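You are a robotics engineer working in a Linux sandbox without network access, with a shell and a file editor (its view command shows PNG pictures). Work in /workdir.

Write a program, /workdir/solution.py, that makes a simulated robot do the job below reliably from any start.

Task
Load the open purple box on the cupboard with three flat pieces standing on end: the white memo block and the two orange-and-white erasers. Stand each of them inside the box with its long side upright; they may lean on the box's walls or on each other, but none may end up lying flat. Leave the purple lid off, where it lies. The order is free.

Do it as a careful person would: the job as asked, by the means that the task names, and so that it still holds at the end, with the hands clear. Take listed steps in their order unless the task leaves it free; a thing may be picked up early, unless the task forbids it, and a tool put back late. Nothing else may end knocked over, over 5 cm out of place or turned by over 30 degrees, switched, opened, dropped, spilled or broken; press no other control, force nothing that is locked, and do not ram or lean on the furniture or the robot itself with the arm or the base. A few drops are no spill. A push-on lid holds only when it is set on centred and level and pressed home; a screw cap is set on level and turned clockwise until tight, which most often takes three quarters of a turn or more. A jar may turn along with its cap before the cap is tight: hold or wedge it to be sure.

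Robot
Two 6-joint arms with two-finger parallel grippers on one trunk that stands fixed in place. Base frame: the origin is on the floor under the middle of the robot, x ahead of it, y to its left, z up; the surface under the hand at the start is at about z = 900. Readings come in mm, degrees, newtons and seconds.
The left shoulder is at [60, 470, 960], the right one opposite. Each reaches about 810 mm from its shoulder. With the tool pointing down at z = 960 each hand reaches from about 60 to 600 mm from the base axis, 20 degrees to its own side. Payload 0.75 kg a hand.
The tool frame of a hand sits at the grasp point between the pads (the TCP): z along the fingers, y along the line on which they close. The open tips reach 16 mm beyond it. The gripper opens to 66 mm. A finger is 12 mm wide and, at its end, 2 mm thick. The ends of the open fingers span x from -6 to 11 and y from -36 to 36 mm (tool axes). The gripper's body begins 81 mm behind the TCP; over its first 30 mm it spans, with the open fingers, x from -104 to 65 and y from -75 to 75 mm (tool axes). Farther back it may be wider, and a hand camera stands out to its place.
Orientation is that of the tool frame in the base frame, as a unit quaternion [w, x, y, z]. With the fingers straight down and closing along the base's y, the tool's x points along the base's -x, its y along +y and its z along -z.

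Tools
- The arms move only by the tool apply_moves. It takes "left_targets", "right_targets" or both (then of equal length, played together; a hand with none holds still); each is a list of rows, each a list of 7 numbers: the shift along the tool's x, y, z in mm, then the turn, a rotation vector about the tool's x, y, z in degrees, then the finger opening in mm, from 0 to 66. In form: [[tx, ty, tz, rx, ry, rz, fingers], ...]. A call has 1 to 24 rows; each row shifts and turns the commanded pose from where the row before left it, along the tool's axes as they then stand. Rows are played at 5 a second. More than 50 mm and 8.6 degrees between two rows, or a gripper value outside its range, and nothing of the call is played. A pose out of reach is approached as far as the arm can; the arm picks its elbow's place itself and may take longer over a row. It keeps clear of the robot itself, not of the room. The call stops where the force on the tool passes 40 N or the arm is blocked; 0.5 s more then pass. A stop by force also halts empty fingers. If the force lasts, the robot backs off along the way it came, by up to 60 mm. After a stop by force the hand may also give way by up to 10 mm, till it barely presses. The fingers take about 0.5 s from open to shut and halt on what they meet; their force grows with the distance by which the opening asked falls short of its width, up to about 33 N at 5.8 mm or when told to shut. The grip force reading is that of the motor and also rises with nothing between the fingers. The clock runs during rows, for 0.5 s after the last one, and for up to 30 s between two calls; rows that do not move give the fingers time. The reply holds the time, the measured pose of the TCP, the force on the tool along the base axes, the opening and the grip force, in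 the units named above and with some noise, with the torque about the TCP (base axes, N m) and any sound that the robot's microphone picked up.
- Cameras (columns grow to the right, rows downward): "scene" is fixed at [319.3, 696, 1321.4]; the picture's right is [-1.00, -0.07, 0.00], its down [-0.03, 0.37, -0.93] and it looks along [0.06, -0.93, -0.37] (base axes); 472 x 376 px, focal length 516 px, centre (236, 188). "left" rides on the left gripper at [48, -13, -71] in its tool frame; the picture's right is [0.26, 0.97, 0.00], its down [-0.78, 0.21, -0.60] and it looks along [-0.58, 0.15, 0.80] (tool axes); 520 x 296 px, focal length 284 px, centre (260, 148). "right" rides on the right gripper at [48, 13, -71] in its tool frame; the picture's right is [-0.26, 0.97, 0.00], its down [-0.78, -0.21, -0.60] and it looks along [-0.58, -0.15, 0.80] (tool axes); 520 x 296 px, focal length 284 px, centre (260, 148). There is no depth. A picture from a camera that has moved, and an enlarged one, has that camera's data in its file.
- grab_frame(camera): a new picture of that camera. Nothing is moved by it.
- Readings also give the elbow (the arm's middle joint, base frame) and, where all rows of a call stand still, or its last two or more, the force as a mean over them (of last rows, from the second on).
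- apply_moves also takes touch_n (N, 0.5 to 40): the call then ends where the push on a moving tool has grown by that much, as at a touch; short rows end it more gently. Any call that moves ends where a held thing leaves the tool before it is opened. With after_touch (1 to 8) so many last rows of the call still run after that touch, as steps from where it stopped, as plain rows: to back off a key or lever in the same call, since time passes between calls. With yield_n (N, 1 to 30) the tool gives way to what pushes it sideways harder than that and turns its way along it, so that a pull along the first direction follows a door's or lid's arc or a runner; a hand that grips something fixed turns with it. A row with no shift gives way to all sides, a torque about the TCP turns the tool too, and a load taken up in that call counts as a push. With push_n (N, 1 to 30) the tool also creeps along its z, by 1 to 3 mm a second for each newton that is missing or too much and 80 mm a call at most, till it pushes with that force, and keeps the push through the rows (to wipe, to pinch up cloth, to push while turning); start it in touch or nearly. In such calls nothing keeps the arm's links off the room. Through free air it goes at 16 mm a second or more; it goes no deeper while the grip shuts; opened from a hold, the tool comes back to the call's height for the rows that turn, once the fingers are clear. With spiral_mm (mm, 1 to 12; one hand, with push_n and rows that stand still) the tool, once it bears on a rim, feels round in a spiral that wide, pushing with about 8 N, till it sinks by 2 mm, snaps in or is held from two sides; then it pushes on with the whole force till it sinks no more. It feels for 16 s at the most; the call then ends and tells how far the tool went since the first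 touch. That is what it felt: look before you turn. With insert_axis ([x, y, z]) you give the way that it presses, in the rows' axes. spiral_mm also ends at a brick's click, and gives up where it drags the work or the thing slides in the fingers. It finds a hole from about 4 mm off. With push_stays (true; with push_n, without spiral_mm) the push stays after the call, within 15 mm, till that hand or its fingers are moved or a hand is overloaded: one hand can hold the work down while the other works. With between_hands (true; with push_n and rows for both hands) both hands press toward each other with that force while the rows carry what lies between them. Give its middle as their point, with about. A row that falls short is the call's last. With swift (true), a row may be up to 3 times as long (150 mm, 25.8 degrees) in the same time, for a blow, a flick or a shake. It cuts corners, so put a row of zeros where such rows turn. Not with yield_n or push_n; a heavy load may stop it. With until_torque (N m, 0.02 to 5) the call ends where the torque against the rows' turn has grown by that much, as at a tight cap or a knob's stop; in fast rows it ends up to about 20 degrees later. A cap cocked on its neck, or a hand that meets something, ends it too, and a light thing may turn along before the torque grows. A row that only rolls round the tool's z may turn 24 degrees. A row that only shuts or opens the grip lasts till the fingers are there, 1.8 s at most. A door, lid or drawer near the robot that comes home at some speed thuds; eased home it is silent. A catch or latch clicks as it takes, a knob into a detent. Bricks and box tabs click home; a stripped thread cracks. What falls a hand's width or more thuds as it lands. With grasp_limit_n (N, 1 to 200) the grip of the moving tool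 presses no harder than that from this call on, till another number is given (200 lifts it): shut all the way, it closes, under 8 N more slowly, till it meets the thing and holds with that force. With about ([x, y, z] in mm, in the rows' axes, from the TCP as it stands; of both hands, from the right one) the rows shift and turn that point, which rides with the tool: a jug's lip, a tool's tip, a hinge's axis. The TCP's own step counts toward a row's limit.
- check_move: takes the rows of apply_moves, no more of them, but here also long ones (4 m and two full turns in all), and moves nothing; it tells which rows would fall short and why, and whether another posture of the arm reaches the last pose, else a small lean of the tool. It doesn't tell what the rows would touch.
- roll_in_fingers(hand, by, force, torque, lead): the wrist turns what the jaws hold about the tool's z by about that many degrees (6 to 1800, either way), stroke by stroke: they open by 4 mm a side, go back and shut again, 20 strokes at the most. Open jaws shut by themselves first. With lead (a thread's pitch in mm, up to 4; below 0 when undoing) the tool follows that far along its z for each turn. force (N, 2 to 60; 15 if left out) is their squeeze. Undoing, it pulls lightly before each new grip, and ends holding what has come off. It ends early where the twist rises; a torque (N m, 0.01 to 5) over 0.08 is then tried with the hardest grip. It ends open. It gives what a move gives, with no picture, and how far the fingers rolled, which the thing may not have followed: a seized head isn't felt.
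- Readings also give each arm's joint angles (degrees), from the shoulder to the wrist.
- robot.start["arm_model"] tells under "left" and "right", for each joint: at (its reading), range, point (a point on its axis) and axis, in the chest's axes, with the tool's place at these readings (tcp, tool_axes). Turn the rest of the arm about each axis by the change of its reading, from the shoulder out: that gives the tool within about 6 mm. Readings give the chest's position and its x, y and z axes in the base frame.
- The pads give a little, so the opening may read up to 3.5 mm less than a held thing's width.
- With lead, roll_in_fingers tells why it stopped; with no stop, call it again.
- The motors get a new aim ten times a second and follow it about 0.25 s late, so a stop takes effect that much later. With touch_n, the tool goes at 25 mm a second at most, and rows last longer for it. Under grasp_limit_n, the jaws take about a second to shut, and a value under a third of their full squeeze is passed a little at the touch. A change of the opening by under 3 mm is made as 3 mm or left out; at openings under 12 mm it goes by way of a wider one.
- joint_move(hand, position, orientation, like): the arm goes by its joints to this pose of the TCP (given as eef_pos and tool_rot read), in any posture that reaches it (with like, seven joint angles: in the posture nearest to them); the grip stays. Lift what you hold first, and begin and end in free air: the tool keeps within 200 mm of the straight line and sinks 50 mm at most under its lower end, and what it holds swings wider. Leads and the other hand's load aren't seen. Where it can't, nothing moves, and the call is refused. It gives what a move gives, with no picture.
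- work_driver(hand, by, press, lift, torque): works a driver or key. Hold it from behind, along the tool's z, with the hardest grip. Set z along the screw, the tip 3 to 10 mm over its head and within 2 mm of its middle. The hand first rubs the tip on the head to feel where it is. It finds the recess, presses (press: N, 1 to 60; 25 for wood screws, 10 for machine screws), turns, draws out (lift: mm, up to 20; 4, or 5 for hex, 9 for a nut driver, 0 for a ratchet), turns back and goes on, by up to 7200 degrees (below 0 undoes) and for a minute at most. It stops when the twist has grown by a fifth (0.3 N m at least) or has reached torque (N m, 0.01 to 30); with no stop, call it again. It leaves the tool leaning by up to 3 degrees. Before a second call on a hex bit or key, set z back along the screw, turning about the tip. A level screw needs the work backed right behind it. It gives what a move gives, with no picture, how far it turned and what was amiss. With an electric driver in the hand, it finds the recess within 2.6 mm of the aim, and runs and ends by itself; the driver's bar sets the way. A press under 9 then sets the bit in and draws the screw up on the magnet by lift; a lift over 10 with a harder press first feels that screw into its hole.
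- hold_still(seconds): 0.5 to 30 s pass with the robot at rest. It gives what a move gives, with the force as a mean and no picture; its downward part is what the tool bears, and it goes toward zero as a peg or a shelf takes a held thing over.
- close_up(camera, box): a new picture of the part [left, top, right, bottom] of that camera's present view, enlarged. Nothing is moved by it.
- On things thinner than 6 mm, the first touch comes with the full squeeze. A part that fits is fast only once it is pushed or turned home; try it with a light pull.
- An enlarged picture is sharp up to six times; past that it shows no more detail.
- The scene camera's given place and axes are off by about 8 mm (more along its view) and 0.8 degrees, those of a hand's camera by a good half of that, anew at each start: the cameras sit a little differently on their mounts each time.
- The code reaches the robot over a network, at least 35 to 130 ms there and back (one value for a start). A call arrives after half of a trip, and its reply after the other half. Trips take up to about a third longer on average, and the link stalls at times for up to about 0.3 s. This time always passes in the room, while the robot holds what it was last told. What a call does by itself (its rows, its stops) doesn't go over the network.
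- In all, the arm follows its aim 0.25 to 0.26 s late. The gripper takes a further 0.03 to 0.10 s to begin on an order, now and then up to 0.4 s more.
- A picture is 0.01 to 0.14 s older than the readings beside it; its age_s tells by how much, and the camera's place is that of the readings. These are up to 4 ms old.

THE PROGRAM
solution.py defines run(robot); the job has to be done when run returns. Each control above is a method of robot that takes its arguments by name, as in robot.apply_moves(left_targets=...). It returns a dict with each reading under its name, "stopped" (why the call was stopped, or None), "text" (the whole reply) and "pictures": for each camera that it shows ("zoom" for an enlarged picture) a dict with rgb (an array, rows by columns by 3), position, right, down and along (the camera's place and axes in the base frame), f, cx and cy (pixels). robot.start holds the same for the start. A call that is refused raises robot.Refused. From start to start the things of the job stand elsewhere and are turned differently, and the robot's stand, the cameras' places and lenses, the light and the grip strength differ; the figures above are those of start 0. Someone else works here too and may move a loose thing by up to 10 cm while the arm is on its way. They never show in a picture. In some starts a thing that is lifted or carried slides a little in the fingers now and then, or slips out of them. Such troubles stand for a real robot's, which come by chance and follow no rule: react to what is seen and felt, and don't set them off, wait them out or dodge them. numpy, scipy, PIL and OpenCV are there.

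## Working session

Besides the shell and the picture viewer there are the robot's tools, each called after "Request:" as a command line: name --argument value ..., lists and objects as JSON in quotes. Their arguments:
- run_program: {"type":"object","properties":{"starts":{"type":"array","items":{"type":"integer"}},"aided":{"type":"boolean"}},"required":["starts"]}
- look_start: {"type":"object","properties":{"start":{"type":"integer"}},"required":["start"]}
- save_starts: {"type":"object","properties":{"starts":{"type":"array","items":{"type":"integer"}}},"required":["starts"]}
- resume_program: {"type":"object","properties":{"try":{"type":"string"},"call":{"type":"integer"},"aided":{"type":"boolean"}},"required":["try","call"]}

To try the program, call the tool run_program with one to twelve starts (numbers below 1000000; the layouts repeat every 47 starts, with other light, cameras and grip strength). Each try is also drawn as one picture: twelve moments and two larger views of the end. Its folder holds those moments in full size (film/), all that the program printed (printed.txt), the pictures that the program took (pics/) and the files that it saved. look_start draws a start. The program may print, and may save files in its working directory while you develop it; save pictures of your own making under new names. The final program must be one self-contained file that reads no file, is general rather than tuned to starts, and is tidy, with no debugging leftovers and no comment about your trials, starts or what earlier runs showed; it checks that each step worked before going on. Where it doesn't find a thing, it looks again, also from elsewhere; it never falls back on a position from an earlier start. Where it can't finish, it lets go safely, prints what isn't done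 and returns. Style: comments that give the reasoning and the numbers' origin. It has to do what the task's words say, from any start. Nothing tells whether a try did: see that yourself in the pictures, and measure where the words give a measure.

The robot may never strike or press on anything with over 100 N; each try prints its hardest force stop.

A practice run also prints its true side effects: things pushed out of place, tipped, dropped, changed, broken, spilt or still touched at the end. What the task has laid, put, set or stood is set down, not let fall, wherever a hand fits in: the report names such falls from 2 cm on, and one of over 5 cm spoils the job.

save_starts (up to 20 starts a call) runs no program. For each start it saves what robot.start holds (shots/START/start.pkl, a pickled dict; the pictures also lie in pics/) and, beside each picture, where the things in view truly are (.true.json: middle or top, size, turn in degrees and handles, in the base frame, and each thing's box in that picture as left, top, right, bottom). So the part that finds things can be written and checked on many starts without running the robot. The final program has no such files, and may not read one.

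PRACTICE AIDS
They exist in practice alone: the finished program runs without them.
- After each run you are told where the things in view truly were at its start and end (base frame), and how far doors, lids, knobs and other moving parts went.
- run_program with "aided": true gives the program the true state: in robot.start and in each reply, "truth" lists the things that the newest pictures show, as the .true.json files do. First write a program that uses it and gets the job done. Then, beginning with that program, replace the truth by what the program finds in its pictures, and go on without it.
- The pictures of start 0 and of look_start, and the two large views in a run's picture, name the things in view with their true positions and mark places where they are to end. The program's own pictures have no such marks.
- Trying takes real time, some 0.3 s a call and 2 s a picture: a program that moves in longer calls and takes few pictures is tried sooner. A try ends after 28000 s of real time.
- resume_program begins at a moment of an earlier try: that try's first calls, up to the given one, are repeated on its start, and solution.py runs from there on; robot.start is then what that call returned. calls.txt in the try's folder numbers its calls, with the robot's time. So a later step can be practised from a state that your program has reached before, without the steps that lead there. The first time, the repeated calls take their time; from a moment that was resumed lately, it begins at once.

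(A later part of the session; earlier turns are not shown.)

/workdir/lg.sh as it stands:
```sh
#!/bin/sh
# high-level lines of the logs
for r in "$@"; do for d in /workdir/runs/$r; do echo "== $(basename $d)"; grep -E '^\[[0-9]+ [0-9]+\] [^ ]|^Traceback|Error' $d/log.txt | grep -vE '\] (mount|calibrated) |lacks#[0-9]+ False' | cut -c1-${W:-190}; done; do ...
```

```bash
cd /workdir; W=200 ./lg.sh '031_start165' '031_start162' '031_start163' | grep -v 'standing#'
```

```text
== 031_start165
[74 79] LOOK FAILED #29 eraser
[120 121] PICK eraser right -1 35 cost 2.5
[137 154] hoist [[459.0, -163.0, 957.0], [459.0, -123.0, 957.0], [459.0, -123.0, 1037.0]] 0.0s
[139 156] STOP time_s: 155.9
[139 156] TROUBLE in send the right arm stopped in row 1 (right hand): the held thing left the tool; the commanded pose is now the measured one
[139 156] RECOVER 
[146 166] PICK eraser right -1 35 cost 2.4
[161 199] hoist [[463.0, -174.0, 957.0], [463.0, -134.0, 957.0], [463.0, -134.0, 1037.0]] 0.0s
[185 228] lowered [ 2.3  1.   0.8  1.  -0.6 -0.3]
[185 228] let go [612.2  10.9 936.2] yaw 59.6 tilt 87.7 q [42. 40.]
[194 236] PUT done 
[220 267] PICK eraser left 1 20 cost 0.0
[239 298] hoist [[519.0, 149.0, 1037.0]] 0.0s
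[242 300] LAY [471.6 130.1 919.6]
[242 300] hoist [[473.0, 132.0, 1037.0]] 0.0s
[245 303] hold#100 True 0.69/0.32 [0.4 0.3 2.6 0.6 3.9 0.3] at [ 461.9  112.8 1021. ] yaw -120.6 tilt 3.6 w 20.9 
[248 309] lowered [ 0.4  0.5 -0.2 -0.   0.   0.2]
[248 309] let go [460.  108.9 907.5] yaw -120.6 tilt 3.8 q [62. 80.]
[256 319] PICK eraser right -1 35 cost 2.9
[275 350] hoist [[435.0, 71.0, 1037.0]] 0.0s
[278 353] hold#112 True 0.96/0.62 [ 0.4 -0.5  3.   0.7  4.   0.8] at [ 447.6   95.5 1020.6] yaw -119.9 tilt 3.8 w 20.9 
[283 362] hold#115 True 0.97/0.63 [ 2.   0.  -0.2  0.   3.1 -0.3] at [ 592.5  -82.9 1023.5] yaw -132.9 tilt 93.0 w 20.9 
[293 369] STOP time_s: 368.8
[293 369] TROUBLE in send the right arm stopped in row 4 (right hand): the force on the tool passed its limit at 40 N (the readings are from after the stop); the commanded pose is now the measured one
[296 372] inched right [ -2.3  -0.7 -15.1  -1.2   1.5   0.6]
[302 380] lowered [ 0.2  0.7  3.6  0.4 -0.5  0.3]
[302 380] let go [635.3 -20.2 938.5] yaw -141.3 tilt 90.6 q [37. 47.]
[311 388] PUT done 
[337 414] DRAW [680.5 126.  907.1] yaw 96.1 tilt 0.0 -> [641.6 157.4] open 19
[351 444] TROUBLE in draw the memo block does not slide
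[351 444] RECOVER 
[378 470] DRAW [681.2 124.1 907.3] yaw 96.0 tilt 0.1 -> [642.4 155.6] open 19
[394 502] TROUBLE in draw the memo block does not slide
[394 502] RECOVER 
[421 528] DRAW [679.1 126.  907.2] yaw 96.3 tilt 0.1 -> [640.1 157.3] open 19
[439 563] TROUBLE in draw the memo block does not slide
[439 563] RECOVER 
[466 589] DRAW [678.  126.3 906.9] yaw 96.9 tilt 0.1 -> [638.7 157.2] open 19
[485 625] TROUBLE in draw the memo block does not slide
[485 625] RECOVER 
== 031_start162
[121 122] PICK eraser left 1 35 cost 0.9
[136 159] hoist [[361.0, 293.0, 957.0], [421.0, 253.0, 957.0], [421.0, 253.0, 1037.0]] 0.0s
[146 176] hold#59 True 0.99/0.63 [ 2.3 -0.3  1.2  0.8  6.3  0.3] at [ 559.1   57.3 1025.5] yaw 6.8 tilt 93.0 w 20.9 
[178 201] lowered [ 0.4  0.6  0.7  0.  -0.3  0.1]
[178 201] let go [599.5   5.1 935.7] yaw 5.9 tilt 90.2 q [50. 39.]
[187 212] PUT done 
[187 212] PICK eraser left -1 35 cost 2.0
[204 240] hoist [[396.0, -5.0, 957.0], [456.0, 55.0, 957.0], [456.0, 55.0, 1037.0]] 0.0s
[222 258] LOOK FAILED #101 box
[230 268] lowered [ 2.1 -1.6  1.8 -0.3 -0.4  0.1]
[230 268] let go [626.1  28.9 935.8] yaw -33.2 tilt 87.0 q [55. 30.]
[239 278] PUT done 
[239 278] PICK memo block left 1 35 cost 0.4
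[258 300] hoist [[598.0, 306.0, 960.0], [558.0, 266.0, 960.0], [558.0, 266.0, 1040.0]] 0.0s
[281 328] lowered [ 3.   1.3 -1.5 -0.1 -0.1 -0. ]
[281 328] let go [591.3  33.1 944.3] yaw 168.3 tilt 88.1 q [58. 42.]
[290 336] PUT done 
[342 380] STOP time_s: 380.4
[343 383] STOP time_s: 382.7
[343 383] TROUBLE in send the right arm stopped in row 9 (right hand): the force on the tool passed its limit at 40 N (the readings are from after the stop); the commanded pose is now the measured one
[381 424] STOP time_s: 423.9
[381 424] TROUBLE in send the right arm stopped in row 2 (right hand): the force on the tool passed its limit at 40 N (the readings are from after the stop); the commanded pose is now the measured one
[386 430] STOP time_s: 429.8
[386 430] TROUBLE in send the right arm stopped in row 2 (right hand): the force on the tool passed its limit at 40 N (the readings are from after the stop); the commanded pose is now the measured one
[446 492] STOP time_s: 492.2
[446 492] TROUBLE in send the right arm stopped in row 2 (right hand): the force on the tool passed its limit at 40 N (the readings are from after the stop); the commanded pose is now the measured one
[446 492] RECOVER 
[470 511] STOP time_s: 511.2
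[471 514] STOP time_s: 513.8
[471 514] TROUBLE in send the right arm stopped in row 10 (right hand): the force on the tool passed its limit at 40 N (the readings are from after the stop); the commanded pose is now the measured on
[550 596] inched right [ 0.9 -0.9 -4.8 -0.3 -0.7  0.3]
[610 661] inspected, unseen ['eraser']
== 031_start163
[126 122] PICK eraser right 1 35 cost 0.2
[143 154] STOP time_s: 153.9
[143 154] TROUBLE in send the right arm stopped in row 4 (right hand): the held thing left the tool; the commanded pose is now the measured one
[143 154] RECOVER 
[188 211] PICK eraser right -1 40 cost 0.2
[203 242] hoist [[350.0, -245.0, 957.0], [450.0, -145.0, 957.0], [450.0, -145.0, 1037.0]] 0.0s
[205 244] STOP time_s: 244.0
[205 244] TROUBLE in send the right arm stopped in row 1 (right hand): the held thing left the tool; the commanded pose is now the measured one
[205 244] RECOVER 
[221 264] PICK eraser right -1 40 cost 0.2
[236 295] hoist [[334.0, -232.0, 957.0], [434.0, -152.0, 957.0], [434.0, -152.0, 1037.0]] 0.0s
[238 297] STOP time_s: 297.0
[238 297] TROUBLE in send the right arm stopped in row 1 (right hand): the held thing left the tool; the commanded pose is now the measured one
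[238 297] RECOVER 
[254 317] PICK eraser right -1 40 cost 0.2
[269 345] hoist [[327.0, -225.0, 957.0], [447.0, -145.0, 957.0], [447.0, -145.0, 1037.0]] 0.0s
[271 349] STOP time_s: 348.7
[271 349] TROUBLE in send the right arm stopped in row 10 (right hand): the held thing left the tool; the commanded pose is now the measured one
[271 349] RECOVER 
[278 358] PICK eraser right 1 35 cost 0.2
[297 389] hoist [[439.0, -216.0, 958.0], [479.0, -196.0, 958.0], [479.0, -196.0, 1038.0]] 0.0s
[302 394] hold#120 True 0.96/0.63 [ 2.9  1.1 -3.6  0.2  0.5  0. ] at [ 459.8 -176.9 1025. ] yaw 134.7 tilt 1.0 w 20.9 
[314 410] LOOK FAILED #128 box
[322 421] lowered [ 1.   1.9  3.6  0.5 -0.5 -0.4]
[322 421] let go [574.3 -51.4 937.8] yaw -119.2 tilt 87.1 q [69. 30.]
[331 429] PUT done 
[331 429] PICK eraser left 1 35 cost 2.4
[348 449] hoist [[509.0, 94.0, 957.0], [509.0, 74.0, 957.0], [509.0, 74.0, 1037.0]] 0.0s
[357 460] hold#146 True 0.96/0.67 [ 1.4 -0.2  0.5  0.4  3.1  0.3] at [ 499.   -39.3 1019.6] yaw -35.2 tilt 92.6 w 20.9 
[363 464] hold#150 True 0.95/0.66 [-2.3 -0.   1.5 -0.2 -0.6  0.4] at [532.6 -91.  998.9] yaw 147.5 tilt 89.4 w 20.9 
[366 466] STOP time_s: 465.8
[366 466] TROUBLE in send the left arm stopped in row 2 (left hand): the force on the tool passed its limit at 40 N (the readings are from after the stop); the commanded pose is now the measured one
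[369 469] inched left [ 0.4 -0.1 -4.9  0.5 -0.1  0.1]
[375 477] lowered [ 2.2 -0.5  0.5 -0.6 -0.5  0.3]
[375 477] let go [ 541.3 -103.4  934.9] yaw -47.5 tilt 90.8 q [39. 37.]
[384 485] PUT done 
[384 485] PICK memo block left 1 30 cost 0.9
[399 500] hoist [[487.0, 167.0, 1040.0]] 0.0s
[402 502] hold#166 True 1.00/0.80 [ 1.3  0.   1.9  0.   3.7 -0.1] at [ 516.4  177.5 1025. ] yaw 21.8 tilt 4.0 w 57.0 
[414 520] hold#173 True 0.99/0.80 [-5.8  0.1  4.  -0.  -0.1 -0.2] at [ 524.3  -58.5 1005.8] yaw 144.6 tilt 87.8 w 57.0 
[421 528] lowered [ 1.   0.2 -0.1 -0.2 -0.3  0.1]
[421 528] let go [534.5 -67.4 945.2] yaw 142.4 tilt 88.3 q [53. 34.]
[430 536] PUT done 
[454 551] inspected, unseen []
```

View /workdir/runs/031_start165/film.png

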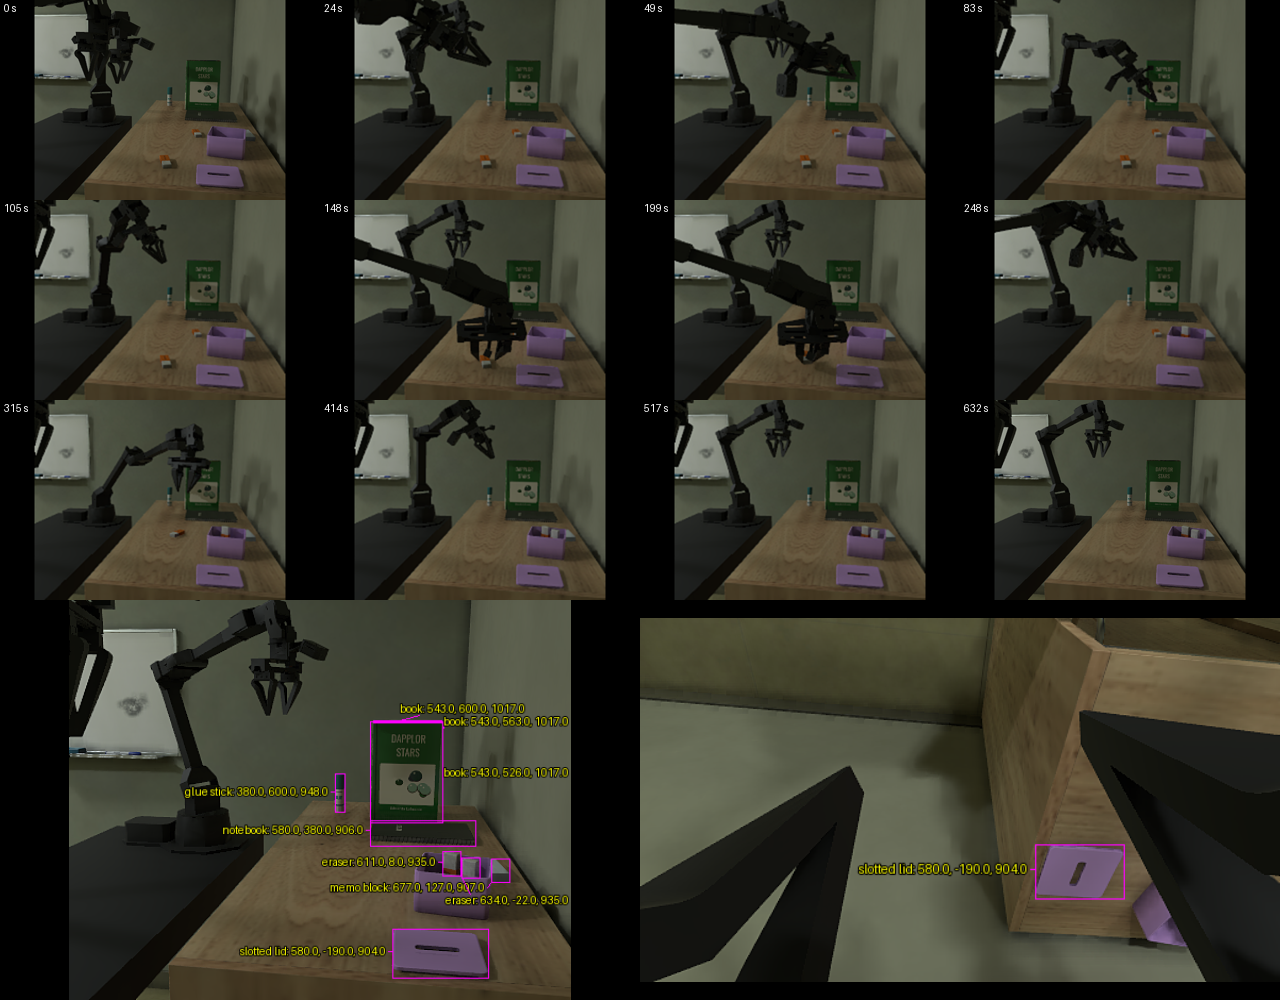

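```bash
cd /workdir; awk -F'[][ ]' '$2>=335 && $2<=396' runs/031_start165/log.txt | cut -c1-210; W=170 ./lg.sh 029_start24 | grep -v standing#; grep -h 'mount\|calibrated' runs/031_start165/log.txt runs/029_start24/log.txt
```

```text
[336 414]   jump left [ 419.2  209.3 1165.5] q [-45.   4.  69.  20.  84. 137.] dq [ 0.1  0.  -0.2 -0.5  0.2  0.1]
[337 414] DRAW [680.5 126.  907.1] yaw 96.1 tilt 0.0 -> [641.6 157.4] open 19
[339 425]   jump left [614.7 162.9 980. ] q [-29.  30.  74.   0.  31.  -1.] dq [ 0.   0.2 -0.1  0.   0.4 -0.4]
[341 425]  seen#135 left memo block 0.99/0.68 spot 1 dc 1.3 [679.5 125.4 907.1] yaw 96.1 tilt 0.2 d [-1.  -0.6  0. ]
[342 428]   grip left 19.333333333333332 19.1 0.0
[343 431]   move left [687.8 120.8 948. ] err [ 0.3  1.5 -1.1  0.   0.7  0.1] q [-29.  53.  37.   0.  44.  -1.] F [-28.7, 15.7, -4.5]
[343 431]   settle left [ 0.3  1.5 -1.1  0.   0.7  0.1]
[344 433]   move left [687.8 120.8 924.8] err [ 2.9 -1.   7.8 -0.5 -1.  -0. ] q [-29.  53.  41.   1.  39.  -1.] F [23.9, -12.7, 11.8]
[345 438]   move left [610.  183.7 924.8] err [ 0.7 -1.2 -0.8  0.1  0.1 -0. ] q [-28.  31.  83.  -3.  20.   4.] F [17.3, -8.9, -4.7]
[346 441]   move left [ 610.   183.7 1021.8] err [ 1.3  0.1 -1.2  0.2  0.  -0.3] q [-27.  25.  73.  -2.  36.   3.] F [-1.0, 0.0, -8.3]
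[347 442]   grip left 66.0 66.0 0.0
[349 444]   jump left [575.3 193.9 983.4] q [-28.  20.  89.  -1.  25.   1.] dq [ 0.  -0.1 -0.1  0.5  0.1 -0.5]
[351 444]  seen#137 left memo block 0.98/1.00 spot 6 dc 0.3 [681.2 124.1 907.3] yaw 96.0 tilt 0.1 d [ 40.6 -32.7   0.2]
[351 444] TROUBLE in draw the memo block does not slide
[351 444] RECOVER 
[352 446]   move left [ 575.1  194.1 1060. ] err [-0.2 -0.3 -0.4 -0.  -0.  -0. ] q [-28.  17.  79.  -0.  38.   0.] F [-0.3, 0.9, -8.9]
[354 450]   jump left [ 450.1  209.8 1169. ] q [-49.  -3.  89.  45.  59. 119.] dq [ 0.1 -0.3 -0.2 -0.3 -0.5  0.1]
[357 452]   jump left [ 450.5   58.8 1163.9] q [-61.  24.  52.  48.  75. 118.] dq [ 0.   0.1 -0.  -0.2 -0.2 -0.4]
[360 454]   jump left [ 405.9   81.5 1163.5] q [-58.  28.  33.  25.  99. 130.] dq [ 0.  -0.3  0.8 -0.2 -0.8 -0.5]
[363 456]   jump left [ 418.5  209.9 1167.8] q [-45.   4.  69.  21.  84. 137.] dq [-0.  -0.3 -0.1 -0.3  0.1  0.1]
[366 460]   jump left [ 269.7  379.5 1168. ] q [-24. -22.  91.   0. 109.  -4.] dq [ 0.  -0.4 -0.3 -0.2 -0.3 -0.3]
[368 463]   jump right [ 449.1 -209.1 1170.3] q [  50.   -3.   89.  -47.   59. -117.] dq [ 0.2 -0.4 -0.1 -0.3 -0.4  0.3]
[371 466]   jump right [ 449.   -60.4 1171. ] q [  62.   24.   53.  -49.   75. -116.] dq [ 0.1 -0.7  0.5 -0.4 -0.7  0.6]
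[374 468]   jump right [ 404.4  -82.7 1170.5] q [  58.   28.   33.  -27.  100. -129.] dq [ 0.2 -0.9  0.7 -0.1 -0.9  0.3]
[377 470]   jump right [ 417.6 -211.2 1171.3] q [  46.    3.   70.  -22.   84. -135.] dq [ 0.1 -1.   0.2 -0.  -0.4  0.2]
[378 470] DRAW [681.2 124.1 907.3] yaw 96.0 tilt 0.1 -> [642.4 155.6] open 19
[380 481]   jump right [ 267.9 -381.4 1168.5] q [ 23. -22.  90.  -1. 110.   6.] dq [-0.1 -1.1  0.2 -0.1 -0.5  0.3]
[382 484]   jump left [615.  161.6 979.9] q [-30.  30.  73.   1.  31.  -1.] dq [-0.   0.1  0.2  0.4  0.2 -0.1]
[384 484]  seen#147 left memo block 0.99/0.73 spot 6 dc 0.7 [680.9 124.2 907.4] yaw 96.0 tilt 0.2 d [-0.3  0.1  0.1]
[385 486]   grip left 19.333333333333332 18.9 0.1
[386 489]   move left [663.8 133.7 948.3] err [-1.7 -0.5 -0.7 -0.2  0.2 -0. ] q [-30.  44.  55.   0.  35.  -1.] F [-23.4, 12.8, -2.5]
[386 489]   settle left [-1.7 -0.5 -0.7 -0.2  0.2 -0. ]
[387 491]   move left [663.8 133.7 925.1] err [ 1.4 -1.8  7.6 -0.3 -0.6 -0.1] q [-30.  45.  56.   0.  32.  -1.] F [8.5, -5.9, 10.6]
[388 496]   move left [586.1 196.6 925.1] err [ 0.3 -0.9  1.3 -0.   0.  -0.2] q [-27.  26.  91.  -5.  17.   6.] F [16.5, -9.4, -3.0]
[389 499]   move left [ 586.1  196.6 1022.1] err [ 1.   0.   2.5 -0.4 -0.4 -0.1] q [-27.  19.  82.  -3.  32.   4.] F [-0.7, -0.4, -8.5]
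[390 500]   grip left 66.0 65.8 0.0
[392 502]   jump left [576.8 193.  980.1] q [-28.  21.  88.  -1.  26.   1.] dq [ 0.1  0.3 -0.2  0.2  0.4 -0.1]
[394 502]  seen#149 left memo block 0.99/1.00 spot 7 dc 0.2 [679.1 126.  907.2] yaw 96.3 tilt 0.1 d [ 37.1 -29.6   0.1]
[394 502] TROUBLE in draw the memo block does not slide
[394 502] RECOVER 
[395 504]   move left [ 576.8  193.1 1060. ] err [-0.1 -0.7  0.2 -0.1  0.  -0.1] q [-28.  17.  78.  -1.  40.   1.] F [0.3, 0.0, -9.1]
== 029_start24
[76 80] LOOK FAILED #29 eraser
[122 122] PICK eraser right -1 35 cost 2.5
[137 147] hoist [[460.0, -162.0, 957.0], [460.0, -122.0, 957.0], [460.0, -122.0, 1037.0]] 0.0s
[147 163] hold#60 True 0.97/0.59 [ 1.3 -0.   1.9  0.6  4.2 -0.3] at [ 569.2  -52.2 1013.5] yaw -27.6 tilt 89.9 w 21.0 
[157 169] STOP time_s: 169.3
[157 169] TROUBLE in send the right arm stopped in row 1 (right hand): the force on the tool passed its limit at 40 N (the readings are from after the stop); the commande
[166 179] inched right [ 0.7 -0.3 -2.6 -0.2  0.1 -0.3]
[171 186] lowered [ 2.5  0.   2.2  0.5 -0.6 -0.3]
[171 186] let go [614.2   9.5 937.2] yaw 59.8 tilt 87.2 q [32. 48.]
[180 195] PUT done 
[206 226] PICK eraser left 1 20 cost 0.0
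[221 250] hoist [[519.0, 149.0, 1036.0]] 0.0s
[224 252] LAY [471.6 130.1 919.6]
[224 252] hoist [[473.0, 132.0, 1037.0]] 0.0s
[230 260] lowered [-0.9 -1.2 -0.4 -0.  -0.3 -0.4]
[230 260] let go [459.1 108.2 905.6] yaw -121.1 tilt 0.7 q [62. 79.]
[238 270] PICK eraser right -1 35 cost 3.0
[259 301] hoist [[437.0, 72.0, 1036.0]] 0.0s
[260 304] STOP time_s: 303.7
[260 304] TROUBLE in send the right arm stopped in row 7 (right hand): the held thing left the tool; the commanded pose is now the measured one
[260 304] RECOVER 
[270 316] PICK eraser right -1 35 cost 3.0
[287 343] hoist [[400.0, 59.0, 957.0], [420.0, 59.0, 957.0], [420.0, 59.0, 1037.0]] 0.0s
[297 358] hold#116 True 0.97/0.60 [ 1.8  0.1  0.9  0.1  4.  -0.1] at [ 569.3  -51.  1020.1] yaw -168.6 tilt 90.5 w 21.0 
[313 374] lowered [ 1.2 -0.8  2.4  0.4 -0.5 -0.2]
[313 374] let go [642.1 -34.4 937.3] yaw 11.0 tilt 87.0 q [29. 53.]
[322 382] PUT done 
[348 406] DRAW [679.6 127.3 907.1] yaw 96.3 tilt 0.0 -> [640.6 158.6] open 19
[368 445] TROUBLE in draw the memo block does not slide
[368 445] RECOVER 
[395 471] DRAW [675.9 128.6 906.9] yaw 96.7 tilt 0.1 -> [636.6 159.6] open 19
[411 504] drawn [608.8 181.  907.1] yaw 100.8 tilt 0.1
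[411 504] PICK memo block left -1 25 cost 4.0
[430 524] hoist [[602.0, 215.0, 960.0], [582.0, 235.0, 960.0], [582.0, 235.0, 1040.0]] 0.0s
[455 552] lowered [-0.2  0.1 -1.1  0.1 -0.4  0. ]
[455 552] let go [588.  -13.9 943.9] yaw -14.4 tilt 88.3 q [48. 44.]
[469 566] inspected, unseen []
[469 566] PUT done 
[489 577] inspected, unseen []
[12 12] mount left [-0.7  1.1 -0.2 -0.1  0.  -0.3]
[20 21] mount right [ 3.  -1.3 -1.7 -0.1  0.4 -0.3]
[48 50] calibrated right [-0.  -0.  -0.3  1.1  0.4 -2.4  0.  -0.  -0.3  0.3  0.3 -0.  -0.1 -0.1 -0. ]
[94 98] calibrated left [ 0.3 -0.   0.  -0.4  0.6  0.7 -0.  -0.3 -1.3 -1.   0.3 -0.  -0.  -0.1  0. ]
[12 12] mount left [ 3.  -1.4  2.6  0.1 -0.3  0. ]
[20 21] mount right [ 0.3 -0.9  1.5  0.1  0.4  0.2]
[50 52] calibrated right [-0.   0.  -0.3  1.2  0.4 -2.4 -0.   0.  -0.5 -0.4  0.  -0.1 -0.  -0.2 -0. ]
[96 99] calibrated left [ 0.4 -0.2  0.2 -0.4  0.5  0.5  0.   0.1 -2.5 -1.1 -0.2 -0.2 -0.1 -0.1  0. ]
```

```bash
cd /workdir; grep -h 'mount\|calibrated' runs/031_start162/log.txt; awk -F'[][ ]' '$2>=288 && $2<=400' runs/031_start162/log.txt | cut -c1-210
```

```text
[12 13] mount left [-0.3 -1.8  0.1 -0.2  0.1 -0.2]
[23 24] mount right [ 8.1  0.2 -2.3 -0.1 -0.1  0.2]
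[53 50] calibrated left [ 0.1 -1.   0.5 -1.  -1.   0.9  0.5 -0.9 -5.8 -0.7 -0.2  0.6 -0.3  0.   0. ]
[95 96] calibrated right [ 1.1  0.1 -0.  -3.5 -2.  -5.2 -0.4  1.  -0.2 -0.6 -0.4  0.6  0.1  0.  -0.1]
[288 336]  seen#127 left box 0.92/0.97 spot 9 dc 2.9 [590.7  30.9 929.3] yaw 166.8 tilt 0.5 d [-0.2 -0.2 -0.5]
[290 336]  standing#129 True memo 0.69/0.59 [590.   32.8 945.5] lean 2
[290 336] PUT done 
[292 343]   jump left [ 502.1  164.7 1244.9] q [ -33.    7.   62.   -5.   58. -173.] dq [ 0.2 -0.  -0.6  0.2  0.7  0.1]
[294 343]  seen#131 left box 0.75/1.00 spot 10 dc 22.2 [592.6  28.7 926.5] yaw 166.5 tilt 1.7 d [ 1.9 -2.2 -2.9]
[296 343] standing#133 False memo None [592.2  31.1 942.5] lean 3
[297 343] standing#134 False eras None [603.2   2.1 932.6] lean 2
[299 343] standing#136 False eras None [626.2  28.  931.9] lean 5
[301 349]   jump left [ 544.    40.3 1038.6] q [-53.  42.  44.  43.  67. 119.] dq [-0.2  0.6 -0.9 -0.2  0.7  0.1]
[303 349]  seen#138 left box 0.85/0.93 spot 10 dc 7.0 [590.7  31.  929.4] yaw 166.7 tilt 0.7 d [-1.9  2.3  2.9]
[305 349]  standing#140 True memo 0.81/0.60 [591.2  32.7 945.2] lean 0
[306 349] standing#141 False eras 0.81/0.60 [601.4   4.2 934.6] lean 1
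[308 349]  standing#143 True eras 0.98/0.35 [624.3  30.3 935.2] lean 4
[310 352]   jump left [ 572.3   53.6 1046.7] q [-44.  42.  36.  18.  66. 153.] dq [ 0.2  0.5 -0.2 -0.2 -0.2 -0.1]
[312 352]  seen#145 left box 0.77/1.00 spot 10 dc 8.2 [591.2  30.6 928.2] yaw -103.3 tilt 1.1 d [ 0.4 -0.4 -1.2]
[314 352] standing#147 False eras None [601.9   3.8 933.6] lean 2
[316 358]   jump left [ 586.9   72.2 1047. ] q [ -32.   38.   47.  -22.   57. -146.] dq [ 0.2 -0.1  0.1  0.2 -0.3  0.3]
[318 358]  seen#149 left box 0.79/0.87 spot 10 dc 13.1 [590.9  30.8 928. ] yaw -13.0 tilt 1.4 d [-0.3  0.3 -0.2]
[320 358] standing#151 False eras None [601.6   4.3 934. ] lean 1
[322 362]   jump left [ 269.   382.  1167.1] q [-23. -21.  91.   1. 112.  -3.] dq [ 0.2 -0.4 -0.1  0.1  0.1  0.1]
[324 366]   jump right [ 540.2  -40.5 1029.2] q [ 40.  24.  84.  19.   9. 169.] dq [ 0.1  0.   0.2 -1.2 -0.2  1.7]
[326 366]  seen#153 right box 0.90/0.91 spot 10 dc 1.1 [590.9  30.2 929.4] yaw -13.4 tilt 0.3 d [ 0.1 -0.6  1.4]
[327 366] standing#154 False eras 0.74/0.88 [601.5   3.4 934.7] lean 1
[329 369]   jump right [ 598.1  -57.4 1030.7] q [ 23.  49.  39.  64.  65. 111.] dq [-0.  -0.1  0.1 -0.3  0.1  0.1]
[331 369]  seen#156 right box 0.94/0.86 spot 10 dc 0.8 [590.6  30.5 928.9] yaw -13.4 tilt 0.2 d [-0.3  0.3 -0.5]
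[332 369] standing#157 False eras 0.76/0.86 [601.2   3.7 934.3] lean 1
[333 372]   move right [ 576.2  -67.4 1120. ] err [  2.2  -0.8 -16.6  -0.7   1.1  -0.1] q [ 23.  44.  35.  60.  71. 121.] F [-1.4, 0.5, -8.7]
[335 376]   jump right [ 511.7  -18.6 1125. ] q [  56.   40.   33.  -40.   74. -120.] dq [-0.  -0.1 -0.7  0.1  0.1  0.2]
[336 378]   move right [ 531.4   11.5 1030.8] err [-2.3  2.3  5.9  1.3 -0.1  0.2] q [  56.   48.   36.  -43.   67. -112.] F [-18.4, -26.1, -5.1]
[338 378]  seen#159 right box 0.94/0.89 spot 10 dc 0.8 [590.5  30.1 929.6] yaw -13.3 tilt 0.2 d [-0.1 -0.4  0.7]
[340 378] standing#161 False eras None [601.1   3.3 935. ] lean 1
[341 380]   move right [ 525.8    8.9 1060. ] err [ 0.9  1.3 -2.7  0.3  0.2 -0.2] q [  56.   47.   33.  -41.   69. -115.] F [16.4, 26.0, 3.4]
[342 380] STOP time_s: 380.4
[342 380]   text stops so far: 1, the hardest at 40 N | stopped (right hand): the force on the tool passed its limit at 40 N (the readings are from after the stop); the commanded pose is now the measured one
[343 383] STOP time_s: 382.7
[343 383]   text stops so far: 2, the hardest at 40 N | stopped in row 9 (right hand): the force on the tool passed its limit at 40 N (the readings are from after the stop); the commanded pose is now the measur
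[343 383] TROUBLE in send the right arm stopped in row 9 (right hand): the force on the tool passed its limit at 40 N (the readings are from after the stop); the commanded pose is now the measured one
[344 384]   text stops so far: 2, the hardest at 40 N
[381 424] STOP time_s: 423.9
[381 424]   text stops so far: 3, the hardest at 40 N | stopped in row 2 (right hand): the force on the tool passed its limit at 40 N (the readings are from after the stop); the commanded pose is now the measur
[381 424] TROUBLE in send the right arm stopped in row 2 (right hand): the force on the tool passed its limit at 40 N (the readings are from after the stop); the commanded pose is now the measured one
[382 425]   text stops so far: 3, the hardest at 40 N
[386 430] STOP time_s: 429.8
[386 430]   text stops so far: 4, the hardest at 40 N | stopped in row 2 (right hand): the force on the tool passed its limit at 40 N (the readings are from after the stop); the commanded pose is now the measur
[386 430] TROUBLE in send the right arm stopped in row 2 (right hand): the force on the tool passed its limit at 40 N (the readings are from after the stop); the commanded pose is now the measured one
[387 431]   text stops so far: 4, the hardest at 40 N
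```

```bash
cd /workdir; awk -F'[][ ]' '$2>=348 && $2<=411' runs/029_start24/log.txt | grep -v 'jump' | cut -c1-210; echo; awk -F'[][ ]' '$2>=421 && $2<=486' runs/031_start165/log.txt | grep -v 'jump' | cut -c1-210; grep -l 'DRAW' runs/*/log.txt; grep -h 'box' runs/031_start162/log.txt | grep seen | cut -c1-150 | head -40
```

```text
[348 406] DRAW [679.6 127.3 907.1] yaw 96.3 tilt 0.0 -> [640.6 158.6] open 19
[352 418]  seen#136 left memo block 1.00/0.92 spot 1 dc 4.0 [678.3 126.1 907.6] yaw 96.3 tilt 0.0 d [-1.3 -1.2  0.5]
[353 421]   grip left 19.333333333333332 18.8 0.0
[354 424]   move left [686.6 121.6 948.5] err [-1.6 -2.8  0.3 -0.7  0.6 -0.3] q [-29.  53.  37.  -1.  44.  -0.] F [-28.5, 16.9, -4.2]
[355 425]   move left [684.  123.  953.5] err [-0.5  0.6 -3.   0.1  0.8  0. ] q [-29.  52.  39.   0.  44.  -1.] F [31.8, -17.8, 1.1]
[356 426]   move left [686.6 121.6 948.5] err [ 1.7 -2.2  2.1 -0.4 -0.6  0.3] q [-30.  53.  37.   1.  43.  -1.] F [-6.2, 5.5, 3.0]
[357 427]   move left [684.  123.  953.5] err [-0.7 -0.4 -1.8 -0.2  0.3  0.3] q [-30.  52.  40.   0.  43.  -1.] F [21.8, -13.3, -2.5]
[358 428]   move left [686.6 121.6 948.5] err [-1.9  0.4 -3.5 -0.1  0.5  0.2] q [-29.  52.  39.   0.  43.  -1.] F [-27.6, 14.7, -2.1]
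[359 430]   move left [684.  123.  953.5] err [-0.2  0.8 -0.9  0.5 -0.  -0.3] q [-29.  52.  39.   1.  43.  -0.] F [31.0, -17.5, 1.6]
[360 431]   move left [686.6 121.6 948.5] err [ 1.  -0.9  0.9 -0.4 -0.1  0. ] q [-29.  53.  37.   0.  44.  -1.] F [-28.4, 15.6, -5.0]
[360 431]   settle left [ 1.  -0.9  0.9 -0.4 -0.1  0. ]
[361 433]   move left [686.6 121.6 925.3] err [ 2.7 -0.4  7.6 -0.8 -0.8  0.5] q [-29.  53.  41.   1.  39.  -1.] F [19.2, -11.0, 10.2]
[362 438]   move left [608.6 184.1 925.3] err [ 0.3  0.6  0.4 -0.3  0.   0.1] q [-27.  30.  84.  -4.  20.   5.] F [18.8, -10.9, -2.4]
[363 441]   move left [ 608.6  184.1 1022.3] err [ 0.9  1.9  1.5 -0.2 -0.2  0.6] q [-27.  25.  74.  -1.  36.   2.] F [-0.4, 1.4, -9.0]
[364 443]   grip left 66.0 65.8 0.0
[368 445]  seen#138 left memo block 0.99/1.00 spot 6 dc 0.3 [675.9 128.6 906.9] yaw 96.7 tilt 0.1 d [ 36.6 -28.8  -0.2]
[368 445] TROUBLE in draw the memo block does not slide
[368 445] RECOVER 
[369 447]   move left [ 573.   192.8 1060. ] err [-0.7 -0.6  0.3 -0.2  0.1 -0.1] q [-29.  17.  79.  -1.  39.   1.] F [0.2, 1.0, -9.0]
[395 471] DRAW [675.9 128.6 906.9] yaw 96.7 tilt 0.1 -> [636.6 159.6] open 19
[401 487]  seen#148 left memo block 0.99/1.00 spot 6 dc 0.4 [675.8 128.5 907.3] yaw 96.8 tilt 0.1 d [-0.1 -0.1  0.4]
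[402 489]   grip left 19.333333333333332 18.8 0.0
[403 492]   move left [660.1 137.2 948.6] err [ 0.5  0.2  0.3 -0.1 -0.1 -0.1] q [-29.  46.  48.   0.  45.  -0.] F [-25.1, 13.8, -3.4]
[403 492]   settle left [ 0.5  0.2  0.3 -0.1 -0.1 -0.1]
[404 494]   move left [660.1 137.2 925.4] err [ 2.2  0.6  7.8 -0.3 -0.6  0.3] q [-29.  47.  50.   1.  41.  -1.] F [7.0, -2.9, 10.1]
[405 499]   move left [581.6 199.2 925.4] err [ 0.9 -1.6  7.7 -0.6 -0.7 -0.1] q [-27.  26.  88.  -3.  25.   4.] F [16.8, -10.8, 1.9]
[406 501]   move left [ 581.6  199.2 1022.4] err [-0.1  2.1 -0.5 -0.  -0.1  0.3] q [-27.  21.  78.  -1.  41.   2.] F [-0.7, -0.3, -8.1]
[407 503]   grip left 66.0 65.8 0.0
[411 504]  seen#150 left memo block 1.00/0.54 spot 7 dc 0.1 [608.8 181.  907.1] yaw 100.8 tilt 0.1 d [-27.7  21.5  -0. ]
[411 504] drawn [608.8 181.  907.1] yaw 100.8 tilt 0.1
[411 504] PICK memo block left -1 25 cost 4.0

[421 528] DRAW [679.1 126.  907.2] yaw 96.3 tilt 0.1 -> [640.1 157.3] open 19
[427 542]  seen#159 left memo block 0.99/0.72 spot 7 dc 0.5 [679.  125.8 906.9] yaw 96.4 tilt 0.1 d [-0.1 -0.3 -0.4]
[428 544]   grip left 19.333333333333332 19.8 0.1
[429 547]   move left [667.5 141.6 947.8] err [ 0.1  1.7 -3.3  0.6  0.1  0.1] q [-22.  49.  45. -29.  49.  43.] F [-13.2, 6.0, 0.3]
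[430 549]   move left [664.7 142.7 952.8] err [ 0.5 -0.5  0.1  0.4 -0.3 -0.2] q [-23.  48.  46. -29.  49.  43.] F [30.4, -11.8, 0.5]
[431 550]   move left [667.5 141.6 947.8] err [-0.6 -1.2  1.8 -0.1 -0.3 -0.2] q [-23.  49.  45. -29.  48.  44.] F [-27.7, 9.9, -2.8]
[431 550]   settle left [-0.6 -1.2  1.8 -0.1 -0.3 -0.2]
[432 552]   move left [667.5 141.6 924.6] err [ 2.5 -0.4  8.  -1.  -0.7  0.1] q [-22.  50.  47. -32.  45.  46.] F [4.1, -2.7, 9.2]
[433 557]   move left [589.5 204.1 924.6] err [ 0.2 -0.4  2.4 -0.2  0.  -0. ] q [-19.  29.  86. -46.  34.  66.] F [18.5, -6.3, -3.8]
[434 560]   move left [ 589.5  204.1 1021.6] err [ 1.8  0.7  2.9 -0.3 -0.2  0.3] q [-19.  23.  76. -34.  46.  51.] F [-1.1, -0.3, -7.8]
[435 561]   grip left 66.0 65.8 0.0
[439 563]  seen#161 left memo block 0.99/1.00 spot 8 dc 0.3 [678.  126.3 906.9] yaw 96.9 tilt 0.1 d [ 38.  -30.8  -0.2]
[439 563] TROUBLE in draw the memo block does not slide
[439 563] RECOVER 
[440 566]   move left [ 595.6  217.1 1060. ] err [ 0.7  0.9  0.7  0.2 -0.1  0.2] q [-17.  23.  68. -32.  54.  48.] F [-1.3, 0.9, -9.0]
[466 589] DRAW [678.  126.3 906.9] yaw 96.9 tilt 0.1 -> [638.7 157.2] open 19
[472 604]  seen#171 left memo block 1.00/0.78 spot 8 dc 1.4 [678.5 126.9 907.2] yaw 96.9 tilt 0.2 d [0.5 0.6 0.4]
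[473 607]   grip left 19.333333333333332 18.9 0.1
[474 609]   move left [659.  128.3 948.1] err [-1.9  0.5 -4.7 -0.2  0.9 -0. ] q [-36.  49.  46.  29.  49. -45.] F [-24.6, 17.6, -2.5]
[475 611]   move left [656.6 130.1 953.1] err [-0.7 -0.3 -2.1 -0.2  0.4  0.2] q [-36.  48.  46.  30.  49. -45.] F [19.3, -13.0, -1.7]
[476 612]   move left [659.  128.3 948.1] err [ 0.3 -1.4  0.4 -0.1  0.   0. ] q [-36.  49.  45.  30.  49. -45.] F [-23.4, 17.6, -2.5]
[476 612]   settle left [ 0.3 -1.4  0.4 -0.1  0.   0. ]
[477 614]   move left [659.  128.3 924.9] err [ 1.8 -0.8  7.6  0.1 -0.9 -0.2] q [-36.  50.  48.  32.  45. -47.] F [13.4, -10.1, 10.0]
[478 619]   move left [580.3 190.1 924.9] err [ 0.2  0.3  2.  -0.1  0.1 -0. ] q [-36.  28.  87.  45.  31. -64.] F [14.7, -13.4, -2.3]
[479 622]   move left [ 580.3  190.1 1021.9] err [ 0.9  2.1  1.8  0.1 -0.2  0.5] q [-36.  22.  77.  33.  44. -49.] F [-0.2, 1.5, -8.8]
[480 623]   grip left 66.0 65.8 0.1
[485 625]  seen#174 left memo block 0.97/0.96 spot 9 dc 0.6 [677.1 127.6 907. ] yaw 96.5 tilt 0.3 d [ 37.9 -30.2  -0.1]
[485 625] TROUBLE in draw the memo block does not slide
[485 625] RECOVER 
[486 628]   move left [ 564.4  163.6 1060. ] err [-0.6 -1.9  1.3 -0.1 -0.2 -0.6] q [-40.  22.  70.  31.  52. -47.] F [0.3, 1.7, -9.4]
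runs/011_start19/log.txt
runs/023_start19/log.txt
runs/023_start3/log.txt
runs/025_start53/log.txt
runs/028_start100/log.txt
runs/028_start50/log.txt
runs/028_start66/log.txt
runs/029_start20/log.txt
runs/029_start24/log.txt
runs/030_start144/log.txt
runs/030_start147/log.txt
runs/031_start160/log.txt
runs/031_start165/log.txt
[27 27]  seen#6 right box 0.97/0.83 spot 0 dc 4.4 [615.6   9.7 929.2] yaw 151.8 tilt 0.2 d [  5.6 -38.3  -0.1]
[33 34]  seen#8 left box 0.80/0.76 spot 0 dc 7.2 [603.7  24.2 929.4] yaw 153.9 tilt 0.2 d [-11.9  14.6   0.2]
[37 37]  seen#10 left box 0.97/0.84 spot 1 dc 21.6 [591.6  20.4 927.9] yaw 152.9 tilt 1.3 d [-12.2  -3.8  -1.4]
[41 41]  seen#12 left box 0.82/1.00 spot 1 dc 20.5 [597.2  31.4 929.6] yaw 63.7 tilt 1.0 d [ 5.6 11.   1.7]
[45 44]  seen#14 left box 1.00/1.00 spot 1 dc 11.6 [593.4  37.2 929. ] yaw 154.7 tilt 0.4 d [-3.8  5.7 -0.7]
[49 47]  seen#16 left box 0.88/0.90 spot 2 dc 27.2 [593.8  37.4 930.1] yaw 154.9 tilt 2.3 d [0.3 0.2 1.1]
[53 50]  seen#18 left box 0.87/1.00 spot 2 dc 11.5 [592.5  37.3 929.3] yaw 155.2 tilt 0.7 d [-1.2 -0.1 -0.8]
[71 72]  seen#26 right box 0.99/0.88 spot 2 dc 1.9 [595.8  41.4 929.2] yaw 155.5 tilt 0.2 d [ 3.3  4.1 -0.1]
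[75 77]  seen#28 right box 0.99/0.87 spot 6 dc 1.2 [589.   29.3 929.5] yaw 166.4 tilt 0.2 d [ -6.9 -12.1   0.3]
[148 176]  seen#61 left box 0.94/0.56 spot 6 dc 7.5 [589.   29.6 928.9] yaw 166.5 tilt 1.0 d [ 0.   0.3 -0.7]
[154 180]  seen#65 left box 0.81/0.23 spot 8 dc 0.5 [585.7  17.8 928.8] yaw 166.4 tilt 0.1 d [ -3.3 -11.8  -0.1]
[161 186]  seen#70 left box 0.80/0.68 spot 9 dc 47.5 [588.6  30.4 927.5] yaw -103.4 tilt 4.1 d [ 2.9 12.6 -1.3]
[167 189]  seen#75 left box 0.84/0.68 spot 9 dc 8.9 [589.7  30.4 928.3] yaw -14.4 tilt 1.0 d [ 1.1 -0.1  0.9]
[173 193]  seen#79 left box 0.98/0.43 spot 9 dc 5.0 [589.   29.6 929.4] yaw -13.8 tilt 0.6 d [-0.7 -0.8  1.1]
[185 212]  seen#81 left box 0.87/0.63 spot 9 dc 12.5 [590.2  30.2 928.7] yaw 76.7 tilt 1.2 d [ 1.3  0.6 -0.7]
[217 255]  seen#98 left box 0.86/0.63 spot 9 dc 13.5 [590.8  30.4 928.2] yaw 166.3 tilt 1.5 d [ 0.6  0.2 -0.5]
[237 278]  seen#104 left box 0.79/0.91 spot 9 dc 3.6 [590.9  30.9 929.4] yaw 166.9 tilt 0.5 d [0.1 0.5 1.3]
[270 316]  seen#121 left box 0.84/0.56 spot 9 dc 21.4 [593.6  30.1 926.9] yaw 166.5 tilt 0.2 d [ 2.8 -0.8 -2.5]
[276 320]  seen#125 left box 1.00/0.39 spot 9 dc 2.5 [590.9  31.1 929.8] yaw 166.7 tilt 0.2 d [-2.7  1.   2.9]
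[288 336]  seen#127 left box 0.92/0.97 spot 9 dc 2.9 [590.7  30.9 929.3] yaw 166.8 tilt 0.5 d [-0.2 -0.2 -0.5]
[294 343]  seen#131 left box 0.75/1.00 spot 10 dc 22.2 [592.6  28.7 926.5] yaw 166.5 tilt 1.7 d [ 1.9 -2.2 -2.9]
[303 349]  seen#138 left box 0.85/0.93 spot 10 dc 7.0 [590.7  31.  929.4] yaw 166.7 tilt 0.7 d [-1.9  2.3  2.9]
[312 352]  seen#145 left box 0.77/1.00 spot 10 dc 8.2 [591.2  30.6 928.2] yaw -103.3 tilt 1.1 d [ 0.4 -0.4 -1.2]
[318 358]  seen#149 left box 0.79/0.87 spot 10 dc 13.1 [590.9  30.8 928. ] yaw -13.0 tilt 1.4 d [-0.3  0.3 -0.2]
[326 366]  seen#153 right box 0.90/0.91 spot 10 dc 1.1 [590.9  30.2 929.4] yaw -13.4 tilt 0.3 d [ 0.1 -0.6  1.4]
[331 369]  seen#156 right box 0.94/0.86 spot 10 dc 0.8 [590.6  30.5 928.9] yaw -13.4 tilt 0.2 d [-0.3  0.3 -0.5]
[338 378]  seen#159 right box 0.94/0.89 spot 10 dc 0.8 [590.5  30.1 929.6] yaw -13.3 tilt 0.2 d [-0.1 -0.4  0.7]
[450 495]  seen#163 right box 0.90/0.93 spot 10 dc 1.2 [590.8  30.  929.1] yaw -13.4 tilt 0.3 d [ 0.3 -0.1 -0.5]
[459 499]  seen#170 right box 0.94/0.84 spot 10 dc 0.7 [590.6  30.6 928.9] yaw -13.5 tilt 0.1 d [-0.2  0.6 -0.2]
[466 507]  seen#173 right box 0.95/0.84 spot 10 dc 1.4 [590.1  30.1 929.6] yaw -13.3 tilt 0.1 d [-0.5 -0.5  0.8]
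[553 597]  seen#177 right box 0.94/0.87 spot 10 dc 2.5 [590.2  29.7 928.5] yaw -13.5 tilt 0.2 d [ 0.2 -0.4 -1.1]
[559 604]  seen#181 right box 0.88/0.84 spot 10 dc 1.3 [590.6  29.9 928.9] yaw -13.4 tilt 0.4 d [0.4 0.2 0.4]
[567 612]  seen#185 left box 0.77/1.00 spot 10 dc 24.2 [591.3  28.9 928.1] yaw 77.0 tilt 2.0 d [ 0.7 -1.  -0.8]
[572 618]  seen#188 left box 0.86/1.00 spot 10 dc 3.2 [590.   30.3 929.5] yaw 166.7 tilt 0.6 d [-1.3  1.4  1.4]
[577 620]  seen#191 left box 0.76/0.99 spot 10 dc 14.5 [590.2  30.4 929.8] yaw 166.7 tilt 1.6 d [0.2 0.1 0.3]
[582 626]  seen#194 left box 0.77/0.82 spot 10 dc 12.3 [590.2  30.4 927.9] yaw 166.9 tilt 1.3 d [-0.1  0.  -1.8]
```

```bash
cd /workdir; for r in 028_start100 028_start50 028_start66; do echo == $r; grep -A12 'DRAW' runs/$r/log.txt | grep -E 'DRAW|drawn|move|TROUBLE' | cut -c1-190; done; ls dev; ls shots; sed -n 330,340p runs/031_start165/calls.txt | cut -c1-200
```

```text
== 028_start100
[273 314] DRAW [614.6 255.3 907.1] yaw 63.3 tilt 0.0 -> [594.6 256.8] open 19
[281 332]   move left [628.4 249.8 948.1] err [ 0.3  1.4 -1.   0.1 -0.   0.1] q [-21.  41.  51.  -0.  67.  -2.] F [-24.4, 10.0, -5.6]
[282 334]   move left [628.4 249.8 924.9] err [ 2.7  1.2  7.1  0.2 -0.5  0. ] q [-21.  41.  54.   0.  64.  -2.] F [14.4, -5.9, 15.2]
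[283 336]   move left [588.5 252.7 924.9] err [ 3.5  1.   7.6  0.  -1.1  0.3] q [-23.  32.  70.   1.  57.  -4.] F [22.8, -8.2, 3.8]
[284 339]   move left [ 588.5  252.7 1021.9] err [ 0.5  0.3 -1.9  0.2 -0.3 -0.1] q [-23.  30.  56.   0.  73.  -3.] F [-21.2, 9.0, -8.7]
== 028_start50
[297 360] DRAW [578.1 112.1 907.1] yaw 18.0 tilt 0.0 -> [579.7 132.1] open 19
[305 382]   move left [589.  102.1 948.7] err [ 0.1  1.  -0.1  0.   0.2 -0.1] q [-35.  43.  51.   1.  58.   2.] F [-24.4, 16.1, -5.3]
[306 384]   move left [589.  102.1 925.5] err [ 1.2 -0.6  8.  -0.4 -1.1  0.1] q [-36.  43.  54.   2.  53.   2.] F [15.8, -10.4, 15.3]
[307 386]   move left [592.1 141.9 925.5] err [ 0.4 -3.1  8.5 -0.4 -1.1 -0.2] q [-32.  38.  62.  -1.  50.   7.] F [18.6, -13.5, 1.9]
[308 389]   move left [ 592.1  141.9 1022.5] err [ 0.3 -0.3  0.3 -0.3 -0.1  0.2] q [-32.  37.  46.  -1.  67.   6.] F [-25.7, 15.9, -9.6]
== 028_start66
[289 314] DRAW [647.  207.8 907.1] yaw 44.9 tilt 0.0 -> [618.8 236.2] open 19
[297 337]   move left [657.  204.4 948.2] err [-0.7  1.6 -0.3  0.  -0.   0. ] q [-25.  41.  56.   1.  47.  -3.] F [-22.4, 9.8, -3.3]
[298 339]   move left [657.  204.4 925. ] err [ 2.4  0.4  7.7 -0.5 -0.8  0.3] q [-25.  42.  58.   1.  44.  -3.] F [11.8, -4.9, 14.6]
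[299 343]   move left [600.6 261.1 925. ] err [ 1.7 -0.8  8.  -0.3 -0.9 -0.2] q [-21.  26.  85.  -3.  33.   4.] F [17.7, -7.8, 1.9]
[300 345]   move left [ 600.6  261.1 1022. ] err [ 1.8  2.9  3.6  0.2 -0.3  0.2] q [-21.  22.  73.  -1.  49.   2.] F [1.6, 0.0, -7.9]
[305 349] drawn [617.5 242.6 904.3] yaw 56.5 tilt 10.6
[331 372] DRAW [617.5 242.6 904.3] yaw 56.5 tilt 10.6 -> [548.9 228.6] open 19
[339 392]   move left [630.8 237.6 946.8] err [ 0.3  1.4 -2.9  0.1  0.2  0.1] q [-23.  43.  48.   1.  69.  -3.] F [-24.0, 10.0, -4.4]
[340 394]   move left [628.  238.7 951.8] err [-0.8 -0.9 -3.3  0.2  0.6  0.1] q [-23.  43.  48.   1.  70.  -3.] F [20.8, -8.0, -0.9]
[341 395]   move left [630.8 237.6 946.8] err [ 2.1  0.5  1.4  0.  -0.2 -0.3] q [-23.  44.  46.   1.  69.  -2.] F [-23.8, 8.8, -3.8]
[342 397]   move left [630.8 237.6 923.6] err [ 1.4 -1.2  9.1 -0.3 -0.9  0.2] q [-23.  43.  51.   1.  65.  -3.] F [-0.8, 1.6, 11.0]
[344 404]   move left [493.6 209.6 923.6] err [ 3.2  0.1  9.4 -0.5 -1.2  0.1] q [-33.  20.  91.   6.  48. -16.] F [15.0, -6.7, 1.7]
[345 407]   move left [ 493.6  209.6 1020.6] err [-1.8 -1.7  3.7 -0.3 -0.3 -0.1] q [-33.  16.  78.   5.  65. -14.] F [-1.1, 0.4, -8.1]
__pycache__
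bx.pkl
col.py
dbg.py
e1.py
e2.py
e3.py
e4.py
e5.py
e_p1.py
emod.py
er.pkl
extra.py
feat.py
ffit.py
fit1.py
fit1.txt
fit2.py
fit2.txt
fits.pkl
fr.py
fr2.py
fv.py
j1.py
j2.py
j3.py
j4.py
kin.py
main.py
mode.txt
mounts.pkl
probe_drag.py
show.py
shp.py
sub.py
t1.py
t10.py
t11.py
t12.py
t2.py
t3.py
t4.py
t5.py
t6.py
t7.py
t8.py
t9.py
vis.py
wrap.py
wrapper.py
0
1
10
11
12
13
15
16
17
18
19
3
4
6
7
8
9
330 409.8 s apply_moves
331 410.0 s grab_frame
332 411.2 s joint_move
333 412.0 s apply_moves
334 412.1 s grab_frame
335 413.6 s joint_move
336 414.4 s apply_moves
337 414.5 s grab_frame
338 424.5 s joint_move
339 425.3 s apply_moves
340 425.3 s grab_frame
```

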